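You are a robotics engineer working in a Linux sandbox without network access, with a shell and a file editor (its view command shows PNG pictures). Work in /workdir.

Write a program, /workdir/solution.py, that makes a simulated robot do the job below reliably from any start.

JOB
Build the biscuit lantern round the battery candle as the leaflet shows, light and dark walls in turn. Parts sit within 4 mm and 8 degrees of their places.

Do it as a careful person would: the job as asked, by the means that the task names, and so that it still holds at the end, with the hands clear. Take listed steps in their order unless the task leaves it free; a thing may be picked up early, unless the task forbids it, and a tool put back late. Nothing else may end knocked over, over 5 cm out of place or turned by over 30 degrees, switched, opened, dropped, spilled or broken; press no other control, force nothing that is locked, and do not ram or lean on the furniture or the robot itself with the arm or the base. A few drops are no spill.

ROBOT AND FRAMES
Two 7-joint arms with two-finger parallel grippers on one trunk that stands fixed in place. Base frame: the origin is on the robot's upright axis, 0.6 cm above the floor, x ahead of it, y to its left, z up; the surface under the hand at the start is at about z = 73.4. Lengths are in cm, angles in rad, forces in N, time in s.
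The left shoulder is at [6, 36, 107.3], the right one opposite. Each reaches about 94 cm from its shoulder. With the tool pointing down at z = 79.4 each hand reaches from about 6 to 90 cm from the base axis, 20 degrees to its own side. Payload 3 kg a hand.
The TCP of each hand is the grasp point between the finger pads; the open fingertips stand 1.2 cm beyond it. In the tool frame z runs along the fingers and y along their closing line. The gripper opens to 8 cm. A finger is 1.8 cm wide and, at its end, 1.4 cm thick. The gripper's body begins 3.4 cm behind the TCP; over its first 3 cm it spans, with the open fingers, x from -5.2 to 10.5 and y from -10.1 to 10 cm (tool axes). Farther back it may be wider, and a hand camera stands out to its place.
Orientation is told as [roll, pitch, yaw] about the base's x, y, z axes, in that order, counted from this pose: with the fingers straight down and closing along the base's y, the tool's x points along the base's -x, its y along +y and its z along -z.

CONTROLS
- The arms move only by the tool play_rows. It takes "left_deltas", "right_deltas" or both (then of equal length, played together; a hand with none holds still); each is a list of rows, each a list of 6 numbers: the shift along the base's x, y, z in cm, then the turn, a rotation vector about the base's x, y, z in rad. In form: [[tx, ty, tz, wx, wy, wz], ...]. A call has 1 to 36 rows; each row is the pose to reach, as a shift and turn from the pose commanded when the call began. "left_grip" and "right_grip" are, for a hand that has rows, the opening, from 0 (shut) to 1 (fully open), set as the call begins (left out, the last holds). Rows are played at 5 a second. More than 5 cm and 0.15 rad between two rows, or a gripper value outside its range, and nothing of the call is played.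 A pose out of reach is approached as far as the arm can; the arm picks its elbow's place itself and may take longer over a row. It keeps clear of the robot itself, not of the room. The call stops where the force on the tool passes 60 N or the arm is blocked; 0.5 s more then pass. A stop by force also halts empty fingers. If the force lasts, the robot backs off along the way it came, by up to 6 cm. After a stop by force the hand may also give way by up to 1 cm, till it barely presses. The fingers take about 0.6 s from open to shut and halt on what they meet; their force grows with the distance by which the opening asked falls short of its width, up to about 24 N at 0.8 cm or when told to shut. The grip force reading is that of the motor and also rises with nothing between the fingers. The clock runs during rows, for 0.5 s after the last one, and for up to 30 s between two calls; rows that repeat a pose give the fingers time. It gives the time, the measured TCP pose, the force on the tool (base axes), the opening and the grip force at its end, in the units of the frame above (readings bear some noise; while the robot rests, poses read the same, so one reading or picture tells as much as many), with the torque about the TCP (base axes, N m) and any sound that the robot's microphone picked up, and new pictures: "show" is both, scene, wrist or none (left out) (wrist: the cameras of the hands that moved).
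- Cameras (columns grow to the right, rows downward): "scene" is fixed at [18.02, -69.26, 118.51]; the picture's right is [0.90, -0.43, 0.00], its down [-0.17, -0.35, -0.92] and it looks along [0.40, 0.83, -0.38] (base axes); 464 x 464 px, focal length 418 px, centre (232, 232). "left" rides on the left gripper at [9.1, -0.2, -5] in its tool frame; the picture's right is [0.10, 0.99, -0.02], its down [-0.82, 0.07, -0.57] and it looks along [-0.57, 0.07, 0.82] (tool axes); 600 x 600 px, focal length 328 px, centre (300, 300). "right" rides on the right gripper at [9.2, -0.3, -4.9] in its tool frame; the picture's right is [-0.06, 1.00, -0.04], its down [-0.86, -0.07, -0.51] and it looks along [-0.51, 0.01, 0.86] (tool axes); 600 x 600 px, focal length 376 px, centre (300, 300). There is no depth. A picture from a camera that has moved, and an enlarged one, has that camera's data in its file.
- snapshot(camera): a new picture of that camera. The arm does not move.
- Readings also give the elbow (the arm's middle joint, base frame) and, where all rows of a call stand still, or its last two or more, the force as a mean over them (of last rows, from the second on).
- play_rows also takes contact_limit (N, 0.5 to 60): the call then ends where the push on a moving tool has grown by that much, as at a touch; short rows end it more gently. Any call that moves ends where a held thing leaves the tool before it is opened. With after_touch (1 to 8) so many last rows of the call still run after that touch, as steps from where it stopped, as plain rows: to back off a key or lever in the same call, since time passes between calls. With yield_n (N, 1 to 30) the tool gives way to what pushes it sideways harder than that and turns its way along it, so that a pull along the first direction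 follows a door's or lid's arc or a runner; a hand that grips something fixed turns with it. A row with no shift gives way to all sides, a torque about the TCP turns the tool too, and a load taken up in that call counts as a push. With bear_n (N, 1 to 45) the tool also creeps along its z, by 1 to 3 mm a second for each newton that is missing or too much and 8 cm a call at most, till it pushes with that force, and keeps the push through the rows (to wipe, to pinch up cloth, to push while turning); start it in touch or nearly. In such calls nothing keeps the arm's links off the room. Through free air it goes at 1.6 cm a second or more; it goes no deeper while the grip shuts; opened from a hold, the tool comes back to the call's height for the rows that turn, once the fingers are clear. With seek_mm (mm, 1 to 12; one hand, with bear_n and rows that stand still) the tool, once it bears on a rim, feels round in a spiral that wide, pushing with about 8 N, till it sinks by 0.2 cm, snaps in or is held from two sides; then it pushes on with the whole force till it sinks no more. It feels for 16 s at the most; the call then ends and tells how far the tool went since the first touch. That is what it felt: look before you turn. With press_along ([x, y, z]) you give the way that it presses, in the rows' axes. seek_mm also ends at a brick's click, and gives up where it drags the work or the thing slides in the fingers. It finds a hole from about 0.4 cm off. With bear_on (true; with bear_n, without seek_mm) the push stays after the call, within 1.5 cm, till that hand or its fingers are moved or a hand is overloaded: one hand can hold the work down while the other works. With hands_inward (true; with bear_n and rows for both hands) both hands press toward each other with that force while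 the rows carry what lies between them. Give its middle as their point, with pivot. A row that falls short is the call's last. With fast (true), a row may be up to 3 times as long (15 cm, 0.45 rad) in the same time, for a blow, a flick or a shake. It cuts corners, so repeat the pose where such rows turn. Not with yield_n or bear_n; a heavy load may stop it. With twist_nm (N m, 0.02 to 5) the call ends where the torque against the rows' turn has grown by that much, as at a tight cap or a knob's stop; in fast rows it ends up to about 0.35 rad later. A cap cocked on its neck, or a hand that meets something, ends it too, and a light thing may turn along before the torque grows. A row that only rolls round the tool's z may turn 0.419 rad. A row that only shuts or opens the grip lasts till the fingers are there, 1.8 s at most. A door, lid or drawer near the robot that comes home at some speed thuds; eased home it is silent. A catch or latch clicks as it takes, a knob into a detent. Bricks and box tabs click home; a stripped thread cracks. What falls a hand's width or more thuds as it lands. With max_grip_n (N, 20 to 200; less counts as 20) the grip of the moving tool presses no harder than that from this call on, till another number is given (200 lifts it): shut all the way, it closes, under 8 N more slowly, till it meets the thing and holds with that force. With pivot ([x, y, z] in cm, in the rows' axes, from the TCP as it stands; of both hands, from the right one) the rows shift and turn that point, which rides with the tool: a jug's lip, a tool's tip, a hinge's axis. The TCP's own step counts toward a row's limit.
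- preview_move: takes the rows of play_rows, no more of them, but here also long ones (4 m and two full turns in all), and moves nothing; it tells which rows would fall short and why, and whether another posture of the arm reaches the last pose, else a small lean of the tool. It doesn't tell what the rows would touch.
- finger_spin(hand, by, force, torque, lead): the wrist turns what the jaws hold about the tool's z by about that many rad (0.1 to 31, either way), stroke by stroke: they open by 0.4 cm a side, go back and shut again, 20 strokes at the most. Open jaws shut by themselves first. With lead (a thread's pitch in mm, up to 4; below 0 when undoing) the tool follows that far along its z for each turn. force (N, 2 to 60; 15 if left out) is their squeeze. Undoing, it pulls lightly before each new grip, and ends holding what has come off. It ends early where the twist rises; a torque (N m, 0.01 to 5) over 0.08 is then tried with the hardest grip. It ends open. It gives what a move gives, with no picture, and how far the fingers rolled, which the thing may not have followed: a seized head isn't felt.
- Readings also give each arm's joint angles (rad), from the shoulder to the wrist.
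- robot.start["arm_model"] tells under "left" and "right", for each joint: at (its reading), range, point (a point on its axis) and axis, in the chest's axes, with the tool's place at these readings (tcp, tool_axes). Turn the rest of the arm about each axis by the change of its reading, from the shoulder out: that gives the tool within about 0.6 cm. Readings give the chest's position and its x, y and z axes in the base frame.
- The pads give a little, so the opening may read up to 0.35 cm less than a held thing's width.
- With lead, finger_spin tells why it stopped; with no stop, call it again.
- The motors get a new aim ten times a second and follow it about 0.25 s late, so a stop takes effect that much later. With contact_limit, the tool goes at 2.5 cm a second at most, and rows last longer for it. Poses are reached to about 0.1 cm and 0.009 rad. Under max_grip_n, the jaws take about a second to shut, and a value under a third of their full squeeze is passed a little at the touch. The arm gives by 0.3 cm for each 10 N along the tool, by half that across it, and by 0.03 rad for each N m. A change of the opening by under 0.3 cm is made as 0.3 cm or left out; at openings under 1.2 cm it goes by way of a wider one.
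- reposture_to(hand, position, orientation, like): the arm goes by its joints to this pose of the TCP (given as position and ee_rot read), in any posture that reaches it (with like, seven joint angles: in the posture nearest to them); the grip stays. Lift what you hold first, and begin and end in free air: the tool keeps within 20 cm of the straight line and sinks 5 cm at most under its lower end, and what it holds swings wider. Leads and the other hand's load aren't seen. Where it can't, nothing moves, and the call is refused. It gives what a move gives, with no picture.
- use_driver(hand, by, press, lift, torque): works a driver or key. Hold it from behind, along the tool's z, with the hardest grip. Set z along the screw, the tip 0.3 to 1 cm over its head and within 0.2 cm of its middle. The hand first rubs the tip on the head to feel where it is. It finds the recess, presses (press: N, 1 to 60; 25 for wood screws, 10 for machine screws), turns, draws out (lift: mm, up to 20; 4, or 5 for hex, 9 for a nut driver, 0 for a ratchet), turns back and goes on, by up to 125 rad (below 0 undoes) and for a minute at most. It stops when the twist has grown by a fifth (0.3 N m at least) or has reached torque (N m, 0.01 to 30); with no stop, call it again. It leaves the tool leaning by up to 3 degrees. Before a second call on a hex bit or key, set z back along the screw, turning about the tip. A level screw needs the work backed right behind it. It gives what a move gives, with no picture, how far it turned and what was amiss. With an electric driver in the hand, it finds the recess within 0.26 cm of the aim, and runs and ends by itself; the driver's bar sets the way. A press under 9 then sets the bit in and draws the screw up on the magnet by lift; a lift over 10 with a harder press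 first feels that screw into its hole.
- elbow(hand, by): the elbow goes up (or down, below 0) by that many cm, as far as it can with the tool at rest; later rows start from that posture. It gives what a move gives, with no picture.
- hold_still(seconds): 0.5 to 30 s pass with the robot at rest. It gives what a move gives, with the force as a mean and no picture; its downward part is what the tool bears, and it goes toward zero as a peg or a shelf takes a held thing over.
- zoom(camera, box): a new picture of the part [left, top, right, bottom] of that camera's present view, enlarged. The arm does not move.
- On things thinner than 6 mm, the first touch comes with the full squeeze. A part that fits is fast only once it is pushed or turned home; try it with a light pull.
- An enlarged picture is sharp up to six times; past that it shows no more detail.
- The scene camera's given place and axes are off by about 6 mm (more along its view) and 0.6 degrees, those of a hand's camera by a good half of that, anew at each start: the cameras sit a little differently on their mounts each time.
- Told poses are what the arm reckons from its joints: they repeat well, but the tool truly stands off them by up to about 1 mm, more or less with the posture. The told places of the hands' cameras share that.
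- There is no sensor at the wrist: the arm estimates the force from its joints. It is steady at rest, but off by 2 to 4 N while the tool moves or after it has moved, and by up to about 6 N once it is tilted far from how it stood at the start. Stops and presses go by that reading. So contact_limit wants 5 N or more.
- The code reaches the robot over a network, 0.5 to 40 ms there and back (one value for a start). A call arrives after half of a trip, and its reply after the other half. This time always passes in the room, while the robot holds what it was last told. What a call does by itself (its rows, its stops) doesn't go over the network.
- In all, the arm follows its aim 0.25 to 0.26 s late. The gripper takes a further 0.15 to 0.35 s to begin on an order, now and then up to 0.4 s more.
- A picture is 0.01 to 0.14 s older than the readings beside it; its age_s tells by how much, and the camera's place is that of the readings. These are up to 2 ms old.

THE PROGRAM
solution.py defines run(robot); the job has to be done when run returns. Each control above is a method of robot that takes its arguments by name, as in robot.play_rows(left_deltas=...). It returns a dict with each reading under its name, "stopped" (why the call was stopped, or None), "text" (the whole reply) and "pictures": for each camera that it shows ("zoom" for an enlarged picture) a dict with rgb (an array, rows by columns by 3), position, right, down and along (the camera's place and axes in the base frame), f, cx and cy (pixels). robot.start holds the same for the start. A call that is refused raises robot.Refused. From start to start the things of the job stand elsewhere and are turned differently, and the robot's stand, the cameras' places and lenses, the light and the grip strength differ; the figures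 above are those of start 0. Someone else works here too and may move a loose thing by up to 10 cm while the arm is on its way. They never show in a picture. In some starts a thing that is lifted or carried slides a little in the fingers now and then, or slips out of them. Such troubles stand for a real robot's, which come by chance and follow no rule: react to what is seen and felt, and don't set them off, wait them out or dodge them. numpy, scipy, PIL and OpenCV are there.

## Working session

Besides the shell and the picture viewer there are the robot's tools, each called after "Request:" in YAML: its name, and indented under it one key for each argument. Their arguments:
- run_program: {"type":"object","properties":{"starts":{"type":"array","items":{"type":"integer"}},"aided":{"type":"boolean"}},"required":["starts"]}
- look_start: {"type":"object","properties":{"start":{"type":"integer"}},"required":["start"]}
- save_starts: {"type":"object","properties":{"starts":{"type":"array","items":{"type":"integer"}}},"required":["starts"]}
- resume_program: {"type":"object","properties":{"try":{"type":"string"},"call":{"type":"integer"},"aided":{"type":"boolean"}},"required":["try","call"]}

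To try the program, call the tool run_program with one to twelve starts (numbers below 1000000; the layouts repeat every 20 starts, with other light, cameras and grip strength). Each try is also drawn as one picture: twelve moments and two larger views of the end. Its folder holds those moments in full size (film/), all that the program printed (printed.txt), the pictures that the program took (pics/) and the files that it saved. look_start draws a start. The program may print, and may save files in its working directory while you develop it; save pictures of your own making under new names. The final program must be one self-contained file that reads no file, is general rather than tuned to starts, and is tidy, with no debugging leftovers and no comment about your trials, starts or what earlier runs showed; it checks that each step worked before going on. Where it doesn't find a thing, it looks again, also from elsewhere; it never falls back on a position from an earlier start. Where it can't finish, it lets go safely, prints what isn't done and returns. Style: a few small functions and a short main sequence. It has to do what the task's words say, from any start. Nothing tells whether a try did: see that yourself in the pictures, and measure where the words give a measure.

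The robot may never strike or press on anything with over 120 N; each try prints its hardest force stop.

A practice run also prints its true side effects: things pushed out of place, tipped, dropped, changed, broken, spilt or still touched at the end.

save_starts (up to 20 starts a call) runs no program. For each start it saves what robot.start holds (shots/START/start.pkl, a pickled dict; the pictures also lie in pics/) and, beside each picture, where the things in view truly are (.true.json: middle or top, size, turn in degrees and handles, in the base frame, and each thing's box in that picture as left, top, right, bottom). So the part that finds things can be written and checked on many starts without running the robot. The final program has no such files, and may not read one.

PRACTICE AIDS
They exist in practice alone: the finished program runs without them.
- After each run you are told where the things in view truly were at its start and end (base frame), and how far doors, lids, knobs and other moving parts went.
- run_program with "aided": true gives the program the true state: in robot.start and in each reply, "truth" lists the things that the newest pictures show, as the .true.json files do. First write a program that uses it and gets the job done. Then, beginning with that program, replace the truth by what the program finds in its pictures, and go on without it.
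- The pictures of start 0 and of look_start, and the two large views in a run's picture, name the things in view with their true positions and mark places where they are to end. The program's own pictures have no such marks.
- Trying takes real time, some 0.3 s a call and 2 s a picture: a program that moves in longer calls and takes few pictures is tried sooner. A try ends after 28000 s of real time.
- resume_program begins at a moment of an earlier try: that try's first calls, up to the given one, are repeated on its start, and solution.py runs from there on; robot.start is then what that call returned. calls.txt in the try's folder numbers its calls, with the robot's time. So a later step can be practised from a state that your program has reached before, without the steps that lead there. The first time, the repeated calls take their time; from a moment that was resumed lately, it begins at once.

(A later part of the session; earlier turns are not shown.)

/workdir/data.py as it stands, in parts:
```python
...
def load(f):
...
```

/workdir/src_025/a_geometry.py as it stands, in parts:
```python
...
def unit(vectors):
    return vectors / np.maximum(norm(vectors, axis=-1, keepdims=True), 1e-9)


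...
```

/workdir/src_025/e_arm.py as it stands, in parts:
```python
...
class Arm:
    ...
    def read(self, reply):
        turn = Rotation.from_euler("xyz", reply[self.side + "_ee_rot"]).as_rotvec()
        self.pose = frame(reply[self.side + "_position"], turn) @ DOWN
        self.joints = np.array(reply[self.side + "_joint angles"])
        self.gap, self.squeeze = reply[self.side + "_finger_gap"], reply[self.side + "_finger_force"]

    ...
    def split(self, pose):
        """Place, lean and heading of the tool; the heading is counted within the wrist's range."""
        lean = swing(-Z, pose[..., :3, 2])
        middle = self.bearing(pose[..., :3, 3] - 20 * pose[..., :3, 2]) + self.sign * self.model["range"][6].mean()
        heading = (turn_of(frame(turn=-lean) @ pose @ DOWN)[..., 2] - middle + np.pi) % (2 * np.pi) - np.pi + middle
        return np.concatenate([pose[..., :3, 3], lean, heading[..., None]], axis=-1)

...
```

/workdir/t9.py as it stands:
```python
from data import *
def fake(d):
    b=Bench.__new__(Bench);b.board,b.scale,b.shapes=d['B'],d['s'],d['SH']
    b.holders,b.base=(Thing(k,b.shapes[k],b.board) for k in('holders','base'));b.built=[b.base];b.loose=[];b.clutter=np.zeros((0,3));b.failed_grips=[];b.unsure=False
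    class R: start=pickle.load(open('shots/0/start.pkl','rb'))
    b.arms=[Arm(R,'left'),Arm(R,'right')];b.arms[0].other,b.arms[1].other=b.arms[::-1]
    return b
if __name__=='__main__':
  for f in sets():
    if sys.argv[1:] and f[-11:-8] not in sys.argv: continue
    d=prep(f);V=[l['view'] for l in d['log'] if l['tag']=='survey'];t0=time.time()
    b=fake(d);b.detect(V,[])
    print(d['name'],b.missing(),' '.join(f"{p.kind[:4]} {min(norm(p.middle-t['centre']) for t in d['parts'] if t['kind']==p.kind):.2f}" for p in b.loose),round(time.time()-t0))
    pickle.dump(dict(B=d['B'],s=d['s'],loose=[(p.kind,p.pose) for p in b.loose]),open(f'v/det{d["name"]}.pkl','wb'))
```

View /workdir/v/a.jpg

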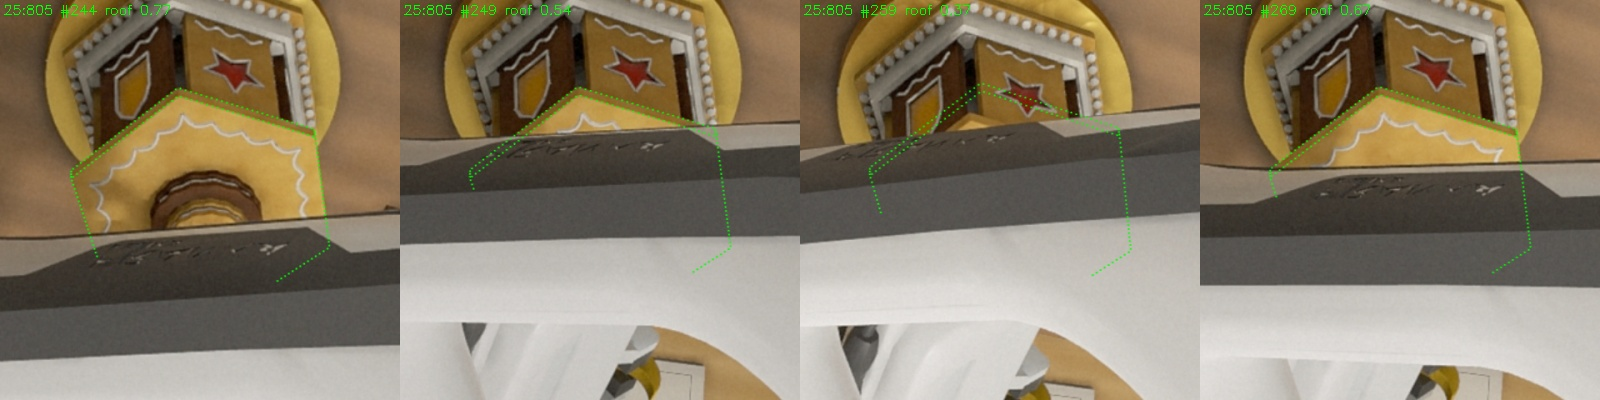

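```bash
cd /workdir && export OMP_NUM_THREADS=1; grep -n "" runs/025_start814/log.txt | sed -n '335,410p' | grep -v "feel\|fit#.* base" | cut -c1-260 | head -60; python3 show.py 25:808 237 25:814 358 368 219
```

```text
335: 885.6 c574   slip [-0.00 0.06 0.08 | 0.1 -0.4 0.3]
339: 888.4 c577    fit#187 roof q0.73 col0.47 n1 [0.00 0.01 0.01 | -0.2 -0.2 -0.1] 
340: 888.4 c577   slip [0.01 0.02 -0.01 | 0.2 -0.2 0.1]
341: 892.6 c579   play left {'contact_limit': 8} miss [-0.03 -0.02 -0.25 | -0.1 -0.2 0.0] gap 1.3 4.2 F [2.2 0.9 5. ] 
345: 892.6 c581    fit#191 roof q0.72 col0.50 n1 [0.04 0.03 0.12 | 1.7 -1.5 0.6] 
346: 892.6 c581   slip [-0.01 -0.00 -0.11 | -1.9 -1.2 -0.7]
350: 895.9 c585    fit#195 roof q0.74 col0.53 n1 [0.01 -0.03 -0.01 | -1.1 -0.8 0.8] 
351: 895.9 c585   slip [0.01 -0.01 0.01 | 0.9 -1.0 -0.7]
352: 899.9 c587   play left {'contact_limit': 8} miss [-0.03 0.01 -0.24 | -0.2 0.1 0.1] gap 1.31 4.7 F [ 0.3 -0.1  3.4] 
356: 899.9 c589    fit#199 roof q0.72 col0.53 n1 [0.04 0.04 0.14 | 1.5 -1.5 1.2] 
357: 899.9 c589   slip [-0.01 0.01 -0.14 | -1.6 -1.2 -1.3]
361: 903.1 c593    fit#203 roof q0.74 col0.53 n1 [-0.01 -0.03 -0.04 | -1.4 0.5 0.2] 
362: 903.1 c593   slip [-0.00 -0.01 0.04 | 1.5 0.2 -0.1]
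363: 907.0 c595   play left {'contact_limit': 8} miss [-0.01 0.02 -0.35 | -0.4 0.1 0.2] gap 1.3 4.8 F [-0.7  1.6  2.6] stopped in row 7 (left hand): the force on the tool changed by as much as was asked; the commanded pose now lies on the row's line, as far al
364: 907.0 c595   TEXT ["left joints allow a turn about the tool's z of: [4.189, -2.443]", "stopped in row 7 (left hand): the force on the tool changed by as much as was asked; the commanded pose now lies on the row's line, as far along as the tool got"] [69.4
368: 907.0 c597    fit#207 roof q0.73 col0.48 n1 [0.02 0.01 0.13 | 1.2 -1.2 0.2] 
369: 907.0 c597   slip [0.01 -0.01 -0.13 | -1.4 -0.9 -0.3]
370: 909.1 c598   play left {} miss [0.00 0.03 0.06 | 0.2 -0.0 0.0] gap 1.26 2.8 F [ 1.5  2.6 -1. ] stopped in row 2 (left hand): the held thing left the tool; the commanded pose is now the measured one
371: 909.1 c598   TEXT ["left joints allow a turn about the tool's z of: [4.189, -2.443]", 'stopped in row 2 (left hand): the held thing left the tool; the commanded pose is now the measured one'] [69.46 14.81 88.83  0.01  0.06 -0.   -0.2 ] [0.012, 0.639, 0.36
375: 911.0 c602    fit#211 roof q0.72 col0.45 n1 [-0.00 -0.01 -0.04 | -1.5 0.7 -0.0] 
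376: 911.0 c602   slip [-0.01 0.01 0.03 | 1.6 0.3 0.2]
377: 914.8 c604   play left {'contact_limit': 8} miss [-0.03 -0.02 -0.27 | -0.0 -0.2 -0.0] gap 1.31 5.2 F [2.3 0.7 3.1] 
381: 914.8 c606    fit#215 roof q0.71 col0.47 n1 [0.03 0.02 0.13 | 1.7 -0.9 0.3] 
382: 914.8 c606   slip [-0.01 -0.01 -0.12 | -1.8 -0.6 -0.4]
383: 917.0 c607   play left {} miss [0.02 0.02 0.08 | -0.0 0.0 -0.0] gap 1.26 3.5 F [ 1.9  1.9 -0.7] stopped in row 3 (left hand): the held thing left the tool; the commanded pose is now the measured one
384: 917.0 c607   TEXT ["left joints allow a turn about the tool's z of: [4.189, -2.443]", 'stopped in row 3 (left hand): the held thing left the tool; the commanded pose is now the measured one'] [69.39 14.78 88.73  0.01  0.07 -0.   -0.19] [0.016, 0.644, 0.35
385: 917.7 c608 TROUBLE the roof does not go into its seat
386: 927.7 c612   play left {} miss [0.05 0.07 0.04 | -0.1 0.0 -0.2] gap 1.25 2.8 F [ 0.2  0.2 -3. ] stopped in row 16 (left hand): the held thing left the tool; the commanded pose is now the measured one
387: 927.7 c612   TEXT ["left joints allow a turn about the tool's z of: [5.76, -0.349]", 'stopped in row 16 (left hand): the held thing left the tool; the commanded pose is now the measured one'] [71.65 -7.29 92.28 -0.09 -0.01  0.    1.24] [0.485, 0.925, 0.13
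388: 944.2 c615   play left {'contact_limit': 8} miss [0.03 -0.06 -0.18 | 0.3 -0.0 -0.1] gap 1.26 3.2 F [2.9 1.6 2.6] 
389: 979.0 c640 survey#216 [('small', 56.0, 11.2, 75.0, 0), ('dome', 49.9, 11.7, 74.3, 0), ('large', 59.9, 1.8, 75.0, 1), ('roof', 71.9, -7.2, 77.4, 0), ('cresc', 69.1, 0.8, 75.6, 67), (8,)]  []
390: 979.0 c640 plan roof cost 0.11 left [71.86 -7.18 78.64 -0.    0.    0.   -0.85] [69.43 14.86 87.73  0.   -0.    0.   -0.15] 0.5s
391:1006.7 c648 scan#217 13965
392:1014.3 c652    fit#218 roof q0.90 col0.81 n1 [-0.02 0.03 -0.04 | 0.0 -0.1 0.0] 
393:1014.3 c652 plan roof cost 0.11 left [71.84 -7.16 78.6  -0.   -0.    0.   -0.85] [69.43 14.86 87.73  0.   -0.    0.   -0.15] 0.5s
394:1021.7 c655 REPOSTURE right [0.253, -0.614, -0.429, 2.601, -0.269, 1.124, 0.012] [-0.211, -0.562, -0.007, 2.613, -0.003, 1.087, -0.216] None
395:1033.0 c658   play left {'contact_limit': 9} miss [0.04 -0.02 -0.02 | 0.0 -0.2 -0.3] gap 2.26 0.1 F [1.2 1.4 0.3] 
396:1033.0 c659    fit#219 roof q0.09 col0.20 n1 [0.02 0.09 -0.01 | -0.1 0.1 0.3] FAIL
397:1033.0 c659 TROUBLE the roof has moved
398:1068.5 c683 survey#220 [('roof', 78.2, -1.2, 77.4, 0), ('small', 56.0, 11.3, 75.0, 0), ('dome', 49.9, 11.8, 74.3, 0), ('large', 59.9, 1.8, 75.0, 0), ('cresc', 69.1, 0.8, 75.6, 67), (8,)]  []
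399:1068.5 c683 plan roof cost 0.45 right [78.18 -1.23 78.6   0.07 -0.16  0.    0.43] [69.43 14.86 87.73  0.16 -0.07  0.    1.16] 0.3s
400:1083.9 c687    fit#221 roof q0.90 col0.80 n1 [-0.05 -0.03 -0.02 | 0.1 0.0 -0.0] 
401:1083.9 c687 plan roof cost 0.45 right [78.13 -1.26 78.58  0.03 -0.17  0.    0.17] [69.43 14.86 87.73  0.14 -0.11  0.    0.89] 0.4s
402:1094.1 c690   play right {'contact_limit': 9} miss [0.03 -0.00 -0.02 | 0.0 -0.0 0.0] gap 2.3 0.2 F [-0.9 -0.7 -1.4] 
403:1094.1 c691    fit#222 roof q0.90 col0.70 n1 [0.00 -0.02 0.02 | -0.1 0.0 -0.0] 
404:1094.1 c691    fit#223 roof q0.90 col0.74 n1 [-0.00 0.01 0.00 | -0.0 0.0 0.0] 
405:1097.9 c692   play right {'contact_limit': 9} miss [-0.03 -0.01 0.01 | 0.0 -0.0 0.0] gap 2.3 0.1 F [-0.4 -1.8  1.1] 
408:1113.1 c706 PINCH 1.30 1.26 3.1 True 15s
```

View /workdir/v/a.jpg

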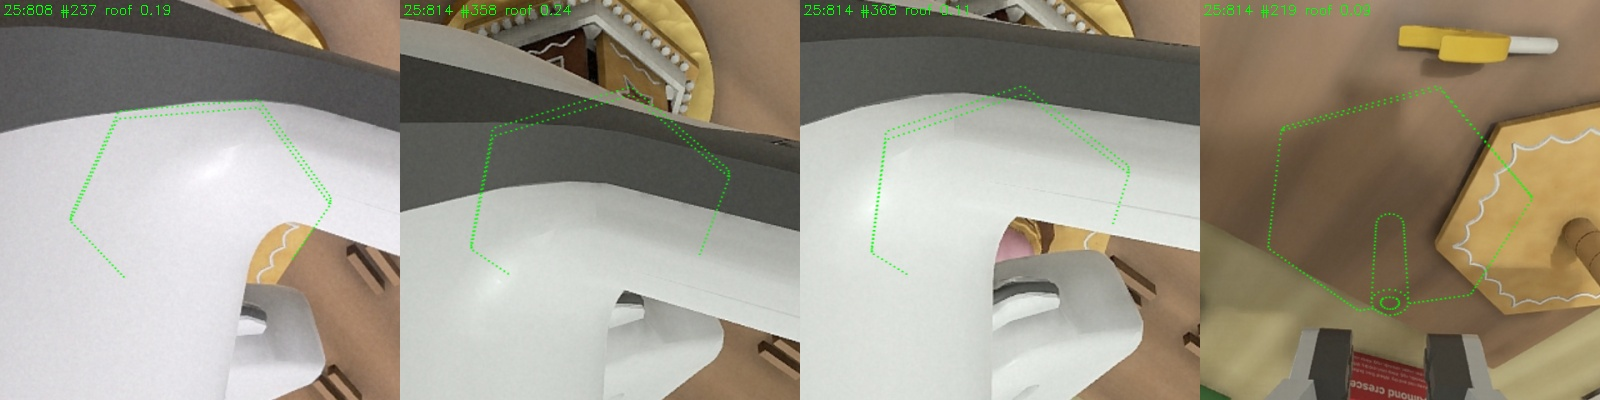

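```bash
cd /workdir && export OMP_NUM_THREADS=1 && grep -n "SEATED\|TROUBLE\|fell short\|REPOST" runs/025_start814/log.txt | cut -c1-200 | head -32; grep -n -B3 -A2 "TROUBLE the right arm stopped: it fell" runs/025_start814/log.txt | cut -c1-330;  python3 show.py 25:814 191 207
```

```text
23: 166.2 c94 SEATED crescent [-0.02 0.11 -0.04 | 0.8 0.4 0.6]
59: 234.5 c142 SEATED candle [0.03 0.04 0.05 | 0.1 0.0 0.3]
92: 288.2 c180 SEATED star wall [-0.07 0.05 0.04 | -2.4 0.2 -1.1]
124: 362.9 c234 SEATED star wall [0.03 -0.01 0.06 | -0.1 0.0 -0.2]
157: 453.0 c301 SEATED star wall [-0.00 0.00 0.07 | 2.0 -0.0 0.4]
190: 508.9 c339 SEATED arch wall [0.01 0.00 0.06 | -0.0 0.1 -0.3]
222: 580.9 c388 SEATED arch wall [0.02 -0.01 0.03 | 0.3 -0.1 0.1]
253: 647.8 c434 SEATED arch wall [0.04 -0.01 0.05 | -0.2 0.0 -0.0]
311: 741.0 c501   play right {} miss [0.11 0.06 0.04 | -1.8 -3.3 -1.0] gap 1.26 2.6 F [ 0.4  0.4 -0.8] it fell short
313: 741.0 c501 TROUBLE the right arm stopped: it fell short
315: 785.0 c523 REPOSTURE right [0.251, -0.621, -0.433, 2.608, -0.269, 1.122, 0.014] [-0.208, -0.56, -0.01, 2.613, -0.005, 1.087, -0.218] None
319: 835.1 c544 REPOSTURE right [-1.068, -0.78, 0.752, 2.583, 0.531, 1.23, -0.667] [-0.209, -0.562, -0.007, 2.613, -0.005, 1.086, -0.215] None
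385: 917.7 c608 TROUBLE the roof does not go into its seat
394:1021.7 c655 REPOSTURE right [0.253, -0.614, -0.429, 2.601, -0.269, 1.124, 0.012] [-0.211, -0.562, -0.007, 2.613, -0.003, 1.087, -0.216] None
397:1033.0 c659 TROUBLE the roof has moved
453:1143.3 c738   play right {} miss [0.15 -0.03 0.01 | -1.5 -3.0 -0.5] gap 1.26 3.3 F [ 0.  -0.3 -1.3] it fell short
455:1143.3 c738 TROUBLE the right arm stopped: it fell short
457:1188.9 c760 REPOSTURE right [0.239, -0.616, -0.421, 2.608, -0.265, 1.121, 0.009] [-0.213, -0.562, -0.003, 2.613, -0.003, 1.091, -0.215] None
461:1237.6 c781 REPOSTURE right [-1.058, -0.77, 0.74, 2.585, 0.529, 1.227, -0.665] [-0.209, -0.56, -0.01, 2.615, -0.002, 1.086, -0.218] None
507:1315.3 c838 SEATED roof [-0.07 -0.02 0.07 | -0.1 -0.1 1.4]
542:1380.4 c879 SEATED large ring [-0.05 -0.03 0.09 | 0.2 0.2 0.6]
556:1436.5 c917 TROUBLE the left arm stopped: stopped in row 5 (left hand): the held thing left the tool; the commanded pose is now the measured one
558:1474.5 c944 REPOSTURE right [0.452, -0.67, -0.602, 2.588, -0.394, 1.168, 0.124] [-0.211, -0.56, -0.005, 2.613, -0.007, 1.086, -0.216] None
595:1551.2 c997 SEATED small ring [0.02 -0.02 0.08 | -0.2 0.2 -0.2]
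632:1617.2 c1045 SEATED dome [0.01 -0.09 0.06 | -0.0 0.2 0.2]
644:1666.0 c1073 TROUBLE the roof is not where it was seen
646:1717.2 c1097 REPOSTURE left [0.337, -0.642, -0.504, 2.601, -0.328, 1.14, 0.059] [-0.208, -0.56, -0.01, 2.611, -0.007, 1.091, -0.215] None
659:1773.6 c1131 TROUBLE the roof is not where it was seen
663:1842.9 c1166 REPOSTURE right [-0.693, -0.618, 0.435, 2.602, 0.279, 1.127, -0.452] [-0.209, -0.559, -0.009, 2.611, -0.003, 1.093, -0.213] None
674:1885.4 c1193 TROUBLE the roof is not where it was seen
676:1939.4 c1217 REPOSTURE left [1.915, 0.895, -2.279, 2.567, 0.663, 1.316, -0.785] [-0.209, -0.559, -0.01, 2.609, -0.003, 1.093, -0.216] None
689:2017.9 c1269 TROUBLE the roof is not where it was seen
310- 739.4 c499   TEXT ["right joints allow a turn about the tool's z of: [2.269, -3.491]", 'stopped in row 3 (right hand): the held thing left the tool; the commanded pose is now the measured one'] [69.31 14.92 88.92  0.01 -0.03  0.    0.78] [0.681, 1.271, -0.007, 0.497, 0.0, 1.346, -0.103]
311- 741.0 c501   play right {} miss [0.11 0.06 0.04 | -1.8 -3.3 -1.0] gap 1.26 2.6 F [ 0.4  0.4 -0.8] it fell short
312- 741.0 c501   TEXT ['right hand out of reach, approached as far as the arm can: row 1 (row 1: the arm is stretched; short by 0.2 cm and 0.07 rad)', "right joints allow a turn about the tool's z of: [2.269, -3.665]"] [69.3  14.89 88.95  0.01 -0.02  0.    0.78] [0.681, 1.262, -0.007, 0.513, 0.0, 1.34, -0.103]
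313: 741.0 c501 TROUBLE the right arm stopped: it fell short
314- 764.0 c509   play right {'contact_limit': 8} miss [0.01 -0.01 -0.04 | 0.1 0.2 0.1] gap 1.26 2.8 F [ 0.3 -0.6 -1.7] 
315- 785.0 c523 REPOSTURE right [0.251, -0.621, -0.433, 2.608, -0.269, 1.122, 0.014] [-0.208, -0.56, -0.01, 2.613, -0.005, 1.087, -0.218] None
--
452-1141.6 c736   TEXT ["right joints allow a turn about the tool's z of: [2.094, -3.665]", 'stopped in row 3 (right hand): the held thing left the tool; the commanded pose is now the measured one'] [69.35 14.99 88.79  0.01 -0.03  0.    0.78] [0.599, 1.265, 0.26, 0.529, -0.264, 1.333, -0.042]
453-1143.3 c738   play right {} miss [0.15 -0.03 0.01 | -1.5 -3.0 -0.5] gap 1.26 3.3 F [ 0.  -0.3 -1.3] it fell short
454-1143.3 c738   TEXT ['right hand out of reach, approached as far as the arm can: row 1 (row 1: the arm is stretched; short by 0.1 cm and 0.052 rad)', "right joints allow a turn about the tool's z of: [2.094, -3.665]"] [69.29 14.84 88.92  0.   -0.03  0.    0.77] [0.613, 1.3, 0.251, 0.454, -0.26, 1.377, -0.04]
455:1143.3 c738 TROUBLE the right arm stopped: it fell short
456-1166.4 c746   play right {'contact_limit': 8} miss [-0.06 0.03 -0.01 | -0.0 0.0 -0.3] gap 1.26 2.7 F [ 0.9 -0.5  0.5] 
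457-1188.9 c760 REPOSTURE right [0.239, -0.616, -0.421, 2.608, -0.265, 1.121, 0.009] [-0.213, -0.562, -0.003, 2.613, -0.003, 1.091, -0.215] None
```

View /workdir/v/a.jpg

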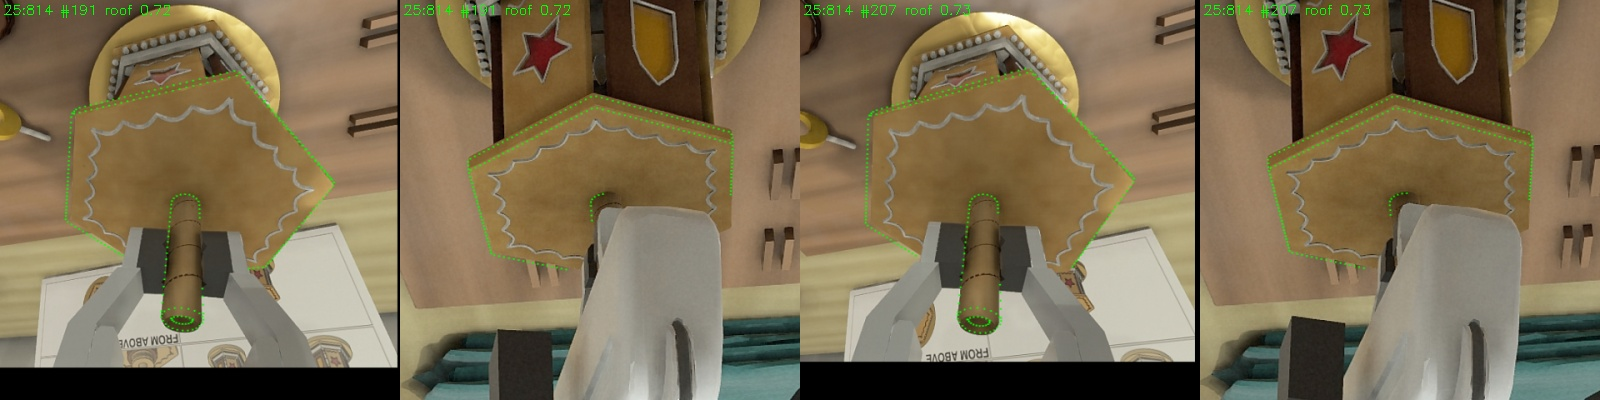

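```bash
cd /workdir && export OMP_NUM_THREADS=1 && cat > t62.py <<'E'
from show import *
import re
for f in sorted(glob.glob('runs/01[89]_*/log.txt')+glob.glob('runs/02[0-24-9]_*/log.txt')+glob.glob('runs/03*/log.txt')):
    if len(sys.argv)>1 and int(f[5:8])<int(sys.argv[1]): continue
    L=open(f).read().split('\n')
    try: i1=next(i for i,l in enumerate(L) if ' SEATED roof' in l and 'NOT' not in l)
    except StopIteration: continue
    W=[i for i,l in enumerate(L[:i1]) if 'SEATED' in l and 'wall' in l and 'NOT' not in l]
    if len(W)<6: continue
    n=sum("'contact_limit': 8" in l for l in L[W[-1]:i1])
    try: d=pickle.load(open(f[:-3]+'pkl','rb'))
    except Exception: continue
    k=int(re.search(r'fit#(\d+)',L[i1-1]).group(1));r=d['R'][k];base=dict(r['others'])['base']
    t=[np.degrees(unit((T-base)[:2,3])@T[:2,2]) for k,T in r['others'] if 'wall' in k]
    print(f[5:17],round(d['s'],3),n,np.round(t,1),L[i1].split('roof')[1])
E
python3 t62.py
```

```text
018_start305 0.956 1 [-0.4  0.2  0.1 -0.  -0.4  0.6]  [0.07 -0.01 0.08 | -0.1 -0.1 0.9]
018_start309 0.939 1 [ 0.3 -0.9 -0.   0.7 -0.1 -0.1]  [0.04 0.01 0.03 | -0.1 0.0 0.7]
018_start310 0.931 1 [-0.2  0.2 -0.   0.1 -0.2  0.1]  [0.03 -0.02 0.02 | -0.0 -0.0 0.1]
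018_start312 0.996 1 [-0.3  0.3 -0.2  0.   0.3 -0. ]  [-0.03 0.04 0.06 | 0.0 -0.1 -0.0]
018_start313 0.985 1 [ 0.   0.  -0.2 -0.3  0.  -0. ]  [0.02 -0.05 0.02 | 0.1 0.2 0.1]
018_start315 0.979 1 [-0.5 -0.1  0.5 -0.3  0.3  0.1]  [-0.08 0.01 0.07 | -0.2 0.3 1.0]
018_start317 0.995 1 [ 0.2 -0.1 -0.  -0.  -0.1 -0.3]  [0.01 0.04 0.05 | 0.1 -0.0 0.7]
019_start314 0.924 1 [-0.1  0.1  0.2  0.  -0.  -0.2]  [0.03 0.01 0.03 | 0.0 0.1 -0.2]
019_start315 0.977 1 [-0.2  0.4  0.4 -0.7  0.3  0. ]  [-0.01 -0.02 0.08 | -0.5 -0.0 0.5]
019_start317 0.995 1 [ 0.2 -0.4 -0.4  0.5 -0.3 -0.4]  [0.05 -0.01 0.06 | 0.0 -0.1 0.3]
019_start318 0.983 1 [-0.1 -0.3  0.   0.2  0.5 -0.1]  [0.01 0.02 0.02 | 0.2 0.1 -0.3]
019_start319 0.98 1 [-0.3 -0.   0.  -0.  -0.3  0. ]  [-0.03 0.03 0.05 | 0.1 0.1 -0.2]
019_start410 0.931 1 [ 0.2 -1.1 -0.6 -0.3  1.3  0.9]  [0.12 -0.05 0.09 | -0.5 -0.4 0.5]
019_start412 0.996 1 [-0.2 -0.4  0.5  0.2  0.3 -0.4]  [0.01 0.05 0.01 | -0.3 0.2 0.3]
019_start413 0.985 1 [ 0.2 -0.2  0.  -0.1  0.3 -0.2]  [-0.03 0.03 -0.02 | 0.2 -0.2 -0.2]
020_start500 0.995 1 [ 0.3 -0.4 -1.2 -0.4  0.5  0.3]  [0.03 0.09 0.03 | 0.1 0.1 0.8]
020_start501 0.992 1 [-0.3  0.4 -0.   0.4  0.1  0. ]  [0.08 -0.04 0.09 | 0.2 -0.0 -0.2]
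020_start502 0.998 1 [-0.  -0.3 -0.3 -0.2  0.1  0.2]  [0.10 0.09 0.04 | 0.1 -0.1 0.3]
020_start504 0.926 1 [-0.2 -0.   0.2  0.2  2.1  0. ]  [0.01 0.01 0.02 | 0.1 0.1 -0.2]
020_start505 0.956 1 [ 0.4  0.1 -0.6 -0.   0.2 -1.1]  [-0.00 0.10 0.04 | 0.1 -0.0 0.2]
020_start506 0.947 1 [ 0.1  0.2 -0.2 -0.   0.  -0.1]  [-0.05 0.04 0.06 | -0.3 0.1 0.0]
020_start507 0.928 1 [ 0.3 -0.2 -0.  -0.2  0.1 -0.7]  [0.07 -0.06 0.02 | 0.1 -0.1 0.8]
020_start508 0.968 1 [ 0.1 -0.1  0.4 -0.1 -0.1  0. ]  [-0.08 -0.02 0.04 | -0.0 -0.1 -0.2]
020_start518 0.982 1 [ 0.1  0.2 -0.2 -0.   0.3 -0.4]  [-0.01 0.06 0.05 | -0.0 -0.3 -0.1]
021_start503 0.992 1 [-0.2 -0.1  0.3  0.2  0.1 -0.1]  [0.03 -0.03 0.01 | 0.0 -0.2 0.7]
021_start516 0.951 1 [-0.2  0.1  0.5 -0.  -0.2  1. ]  [-0.01 0.00 0.03 | -0.0 -0.2 0.1]
021_start600 0.997 1 [-0.  -0.2 -0.1 -0.2  0.2  0.9]  [0.03 -0.02 0.07 | 0.0 -0.2 0.6]
021_start602 0.997 1 [ 0.  -0.1 -0.  -0.2  0.4  0.1]  [0.03 0.00 0.03 | 0.0 -0.0 0.3]
021_start607 0.928 1 [ 0.4  0.1 -0.3 -0.1  0.3  0.2]  [0.01 0.02 0.03 | -0.0 0.0 0.4]
021_start608 0.968 1 [ 0.5 -0.6 -0.7 -0.2  0.9  0.1]  [0.02 -0.02 0.04 | -0.2 -0.1 -0.0]
022_start701 0.991 1 [ 0.2 -0.1 -0.1 -0.  -1.   0.2]  [-0.07 -0.04 0.02 | 0.4 0.1 -0.5]
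022_start703 0.994 1 [-0.3 -0.2  1.3 -0.1  0.3  0. ]  [0.02 -0.03 0.01 | -0.3 -0.4 -0.2]
022_start704 0.927 1 [ 0.2 -0.3  0.2  4.8  0.5 -0.2]  [0.00 0.00 0.04 | 0.2 -0.1 -0.2]
022_start709 0.94 1 [ 0.5 -0.7  0.1 -0.   0.8 -0.5]  [0.02 0.01 0.02 | -0.1 -0.0 0.4]
022_start714 0.925 1 [-0.1 -0.   0.   0.  -0.1 -0. ]  [0.05 -0.04 0.05 | -0.1 -0.1 -0.1]
022_start716 0.951 1 [-0.1 -0.  -0.2 -0.1  0.6 -0.1]  [-0.00 -0.04 0.03 | -0.1 -0.0 0.4]
022_start717 0.994 1 [-0.3  0.3  0.   0.5 -0.1 -0.1]  [-0.02 0.01 0.02 | 0.0 -0.2 0.2]
022_start718 0.983 1 [ 0.5 -0.3  0.1 -0.   0.6 -0.1]  [0.00 -0.01 0.01 | 0.0 -0.2 0.5]
022_start719 0.98 1 [ 0.2 -0.1  0.1 -0.2 -0.1 -0.1]  [0.03 -0.05 0.02 | -0.2 0.2 0.2]
024_start740 0.997 1 [ 0.2 -0.4 -0.1 -0.2  0.2  0.3]  [0.00 0.02 0.04 | -0.0 -0.0 0.6]
024_start742 0.996 2 [-0.3  0.   0.2  0.2 -0.1  0.2]  [0.05 -0.02 0.07 | 0.1 -0.0 1.7]
024_start745 0.955 1 [ 1.7 -0.3 -0.3  0.1 -0.5  0.4]  [0.02 0.05 0.04 | 0.1 0.1 0.3]
024_start746 0.948 1 [-0.2  0.3  0.3 -0.3  0.3  0.2]  [-0.04 0.05 0.02 | 0.1 -0.1 0.5]
024_start747 0.929 1 [-0.2 -1.8  0.1  0.8  0.6 -0.4]  [-0.04 -0.03 0.07 | -0.2 0.1 0.9]
024_start750 0.931 1 [ 0.2  0.1 -0.2 -0.   0.2  0.2]  [0.02 0.01 0.01 | -0.0 -0.1 -0.2]
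024_start751 0.93 1 [ 0.1  0.2 -0.3  0.  -0.5  0.2]  [0.03 0.03 0.03 | -0.1 -0.0 0.4]
024_start752 0.996 1 [-0.2 -0.1  0.   0.   0.4  0.4]  [-0.05 0.06 0.03 | -0.1 0.1 0.4]
024_start753 0.986 1 [0.3 0.  0.1 0.1 0.8 0.3]  [0.06 0.08 -0.01 | 0.2 -0.1 0.0]
024_start759 0.98 1 [ 0.  -0.3 -0.1 -0.1  0.2  0.2]  [-0.05 0.05 0.05 | -0.0 0.1 0.7]
025_start800 0.997 1 [ 0.3 -0.3 -0.1 -0.   0.   0.6]  [0.03 0.02 0.03 | 0.1 0.1 -0.0]
025_start801 0.991 1 [ 0.  -0.5  0.   0.2  0.2 -1.2]  [0.07 0.07 0.11 | 0.1 0.1 0.3]
025_start803 0.993 1 [-0.   0.  -0.1  0.1  0.5 -0.2]  [-0.01 -0.00 0.04 | 0.2 -0.2 -0.3]
025_start805 0.956 1 [-0.  -0.3 -0.  -0.1  0.4  0.1]  [-0.07 0.03 0.03 | 0.2 -0.1 0.0]
025_start808 0.967 1 [-0.4  1.8  0.2  0.5 -1.7  0.1]  [-0.04 -0.04 0.03 | -0.3 -0.2 0.1]
025_start809 0.938 1 [ 0.  -0.2  1.4 -0.1  0.3  0.1]  [0.03 0.03 0.05 | -0.0 -0.1 0.5]
025_start812 0.995 1 [ 0.2  0.2 -0.3  0.   0.2  0.4]  [0.05 -0.05 0.07 | 0.1 -0.7 0.5]
025_start814 0.923 17 [-2.5 -0.1 -1.8  0.1  0.  -0.1]  [-0.07 -0.02 0.07 | -0.1 -0.1 1.4]
025_start815 0.976 1 [1.1 0.  0.2 0.  0.3 0.9]  [0.05 -0.00 0.05 | -0.2 -0.1 0.1]
025_start817 0.995 1 [-0.  -0.2 -0.4  0.1  0.6  0.5]  [-0.01 0.05 0.02 | -0.1 -0.1 0.0]
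```

```bash
cd /workdir; grep -n -B9 -A2 "TROUBLE the left arm" runs/025_start803/log.txt | cut -c1-200; echo ----; sed -n '549,559p' runs/025_start814/log.txt | cut -c1-200;  echo ----; grep -n -B8 -A2 "TROUBLE" runs/025_start800/log.txt | cut -c1-200; echo ----;  grep -n -B9 -A1 "TROUBLE" runs/025_start817/log.txt | cut -c1-200
```

```text
365- 939.8 c622   play left {'contact_limit': 9} miss [0.00 -0.02 -0.03 | -0.0 0.1 -0.1] gap 4.45 0.0 F [1.9 2.1 0.3] 
366- 947.5 c629   feel 3.46 0.0
367- 955.0 c636   feel 3.39 0.4
368- 962.6 c643   feel 3.33 2.4
369- 969.9 c650   feel 3.33 3.5
370- 969.9 c650 PINCH 3.51 3.33 3.5 True 30s
371- 972.6 c652   play left {} miss [14.46 -11.66 10.10 | -0.1 0.3 43.6] gap 3.23 0.2 F [2.7 1.3 0.4] stopped in row 4 (left hand): the held thing left the tool; the commanded pose is now the measured
372- 972.6 c652   TEXT ["left joints allow a turn about the tool's z of: [3.84, -2.094]", 'stopped in row 4 (left hand): the held thing left the tool; the commanded pose is now the measured one'] [45.
373- 982.7 c662   feel 3.23 0.0
374: 982.7 c662 TROUBLE the left arm stopped: stopped in row 4 (left hand): the held thing left the tool; the commanded pose is now the measured one
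375- 992.8 c672   feel 3.23 0.1
376-1016.8 c689 REPOSTURE left [0.499, -0.705, -0.644, 2.594, -0.44, 1.18, 0.161] [-0.213, -0.559, -0.003, 2.609, -0.007, 1.091, -0.215] None
----
1408.3 c891   play left {'contact_limit': 9} miss [0.00 -0.04 -0.01 | 0.1 -0.0 0.1] gap 4.9 0.0 F [1.4 0.9 0.6] 
1415.8 c898   feel 3.87 2.0
1423.3 c905   feel 3.86 3.5
1423.3 c905 PINCH 3.89 3.86 3.6 True 15s
1426.2 c907   play left {} miss [10.93 -8.59 5.42 | 1.4 -0.8 -0.8] gap 3.78 0.1 F [2.  1.9 0.6] stopped in row 5 (left hand): the held thing left the tool; the commanded pose is now the measured one
1426.2 c907   TEXT ["left joints allow a turn about the tool's z of: [4.363, -2.094]", 'stopped in row 5 (left hand): the held thing left the tool; the commanded pose is now the measured one'] [56.07 
1436.5 c917   feel 3.78 0.1
1436.5 c917 TROUBLE the left arm stopped: stopped in row 5 (left hand): the held thing left the tool; the commanded pose is now the measured one
1446.8 c927   feel 3.78 0.0
1474.5 c944 REPOSTURE right [0.452, -0.67, -0.602, 2.588, -0.394, 1.168, 0.124] [-0.211, -0.56, -0.005, 2.613, -0.007, 1.086, -0.216] None
1483.9 c952 survey#307 [('small', 56.1, 11.2, 74.9, 0), ('dome', 49.9, 11.7, 74.3, 0), ('cresc', 69.1, 0.8, 75.6, 67), (8,)]  []
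----
16- 165.9 c92   slip [-0.08 -0.04 0.04 | -0.0 -1.4 -0.3]
17- 168.9 c95    fit#7 crescent q0.72 col0.78 n1 [0.00 -0.00 0.02 | -0.0 0.0 0.0] 
18- 168.9 c95   slip [0.01 -0.00 -0.01 | -0.0 0.0 -0.1]
19- 171.3 c98   play right {'contact_limit': 8} miss [0.02 -0.00 0.04 | -0.3 0.0 0.1] gap 0.7 1.0 F [ 0.1  1.2 -0.2] 
20- 171.3 c100    fit#8 crescent q0.78 col0.66 n1 [0.03 0.51 0.13 | 1.0 -0.1 -0.0] 
21- 171.3 c100   slip [-0.21 -0.00 -0.49 | 0.0 -1.0 0.0]
22- 175.0 c104    fit#9 crescent q0.77 col0.31 n1 [0.06 0.45 0.08 | 0.6 -0.3 -1.2] 
23- 175.0 c104 NOT SEATED crescent [0.13 0.02 0.45 | 1.0 -0.6 -0.6]
24: 175.0 c104 TROUBLE the crescent does not sit right
25- 188.4 c111 REPOSTURE right [0.382, -0.654, -0.546, 2.597, -0.353, 1.15, 0.086] [-0.213, -0.56, -0.005, 2.613, -0.003, 1.091, -0.216] None
26- 213.1 c129    fit#10 base q0.78 col0.86 n1 [-0.00 0.01 0.00 | -0.0 -0.0 -0.0] 
--
425-1083.3 c721    fit#245 crescent q0.97 col0.44 n1 [-0.00 -0.00 0.00 | 0.0 0.0 -0.1] 
426-1083.3 c721    fit#246 crescent q0.89 col0.61 n1 [0.00 -0.00 -0.00 | 0.0 0.0 0.1] 
427-1086.9 c722   play right {'contact_limit': 9} miss [0.02 -0.02 -0.04 | -0.0 0.2 0.2] gap 1.63 0.0 F [ 0.2  0.1 -0.6] 
428-1090.9 c726   feel 1.63 0.0
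429-1096.0 c731   feel 0.7 1.1
430-1096.0 c731 PINCH 0.68 0.7 1.2 True 9s
431-1101.9 c733 SOUND ['heard: thud']
432-1111.9 c743   feel 0.63 0.0
433:1111.9 c743 TROUBLE the crescent has slipped out of the fingers
434-1125.0 c755   feel 0.63 0.0
435-1157.0 c777 survey#247 [('cresc', 58.0, -17.4, 75.0, 89), (8,)]  []
----
144- 407.6 c256    fit#69 star wall q0.75 col0.52 n1 [0.11 -0.07 0.01 | 0.3 0.5 -1.4] 
145- 407.6 c256   slip [-0.15 0.00 -0.07 | -0.5 0.6 1.3]
146- 410.9 c259    fit#70 star wall q0.72 col0.51 n1 [0.01 -0.01 -0.13 | -0.1 -0.4 -0.2] 
147- 410.9 c259   slip [-0.03 -0.02 0.12 | -0.2 -0.4 0.1]
148- 413.4 c262   play left {'contact_limit': 8} miss [-0.01 0.01 0.06 | 0.1 0.0 -0.2] gap 4.51 1.5 F [ 0.7 -0.6  1.9] 
149- 413.4 c264    fit#71 star wall q0.70 col0.50 n2 [0.02 -0.01 0.01 | 0.1 -0.1 -0.0] 
150- 413.4 c264   slip [-0.01 -0.01 -0.02 | -0.1 -0.0 -0.0]
151- 416.8 c268    fit#72 star wall q0.34 col0.49 n4 [0.51 -0.51 0.02 | 3.1 1.1 2.5] FAIL
152- 416.8 c268 NOT SEATED star wall [-0.00 0.00 0.00 | 0.0 0.0 -0.0]
153: 416.8 c268 TROUBLE the star wall does not sit right
154- 441.9 c285 REPOSTURE left [0.405, -0.665, -0.567, 2.599, -0.37, 1.152, 0.098] [-0.208, -0.56, -0.012, 2.613, -0.002, 1.087, -0.216] None
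```

```bash
cd /workdir && export OMP_NUM_THREADS=1 && grep -n "" runs/025_start812/log.txt | sed -n '/INJECT/,$p' | grep -v "plan crescent None\|feel" | cut -c1-170 | head -12; N=$(sed -n '/INJECT/,$p' runs/025_start812/log.txt | grep -o "fit#[0-9]* crescent" | head -1 | tr -dc 0-9); python3 t52.py 25:812 $N; python3 show.py 25:812 $N
```

```text
392: 922.8 c589 INJECT DROP crescent drop
393: 927.3 c593 TROUBLE injected
395: 969.0 c627 survey#230 [('cresc', 50.2, -21.1, 76.0, 106), (8,)]  []
397: 996.9 c637 scan#231 2234
398:1004.4 c641    fit#232 crescent q0.88 col0.80 n1 [0.02 0.06 -0.07 | 0.4 0.6 0.3] 
409:1004.4 c641 TROUBLE the crescent cannot be gripped where it is
410:1035.5 c665 survey#233 [('cresc', 50.2, -21.1, 76.1, 106), (8,)]  []
412:1057.1 c675 scan#234 2477
413:1064.7 c679    fit#235 crescent q0.89 col0.79 n1 [-0.03 -0.02 -0.01 | 1.1 -1.1 -0.0] 
424:1064.7 c679 TROUBLE the crescent cannot be gripped where it is
425:1096.2 c703 survey#236 [('cresc', 50.2, -21.1, 76.1, 106), (8,)]  []
427:1117.5 c713 scan#237 2069
[ 50.18 -21.07  75.94] [ 0.21 -0.93 -0.3 ] -1.335277191055062
left 4.78 [6.45 3.55 0.97 0.97 1.16 1.44] [0 0 0 0 0 0]
left 4.78 [6.69 3.86 1.64 1.64 1.72 1.76] [0 0 1 1 0 0]
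left 4.78 [6.8  3.97 1.69 1.69 1.98 1.78] [0 0 0 0 0 0]
right 4.78 [6.44 3.59 0.97 0.97 1.16 1.44] [1 1 1 1 1 1]
right 4.78 [6.68 3.87 1.64 1.64 1.72 1.76] [1 1 1 1 1 1]
right 4.78 [6.81 4.02 1.69 1.69 1.98 1.78] [1 1 1 1 1 1]
```

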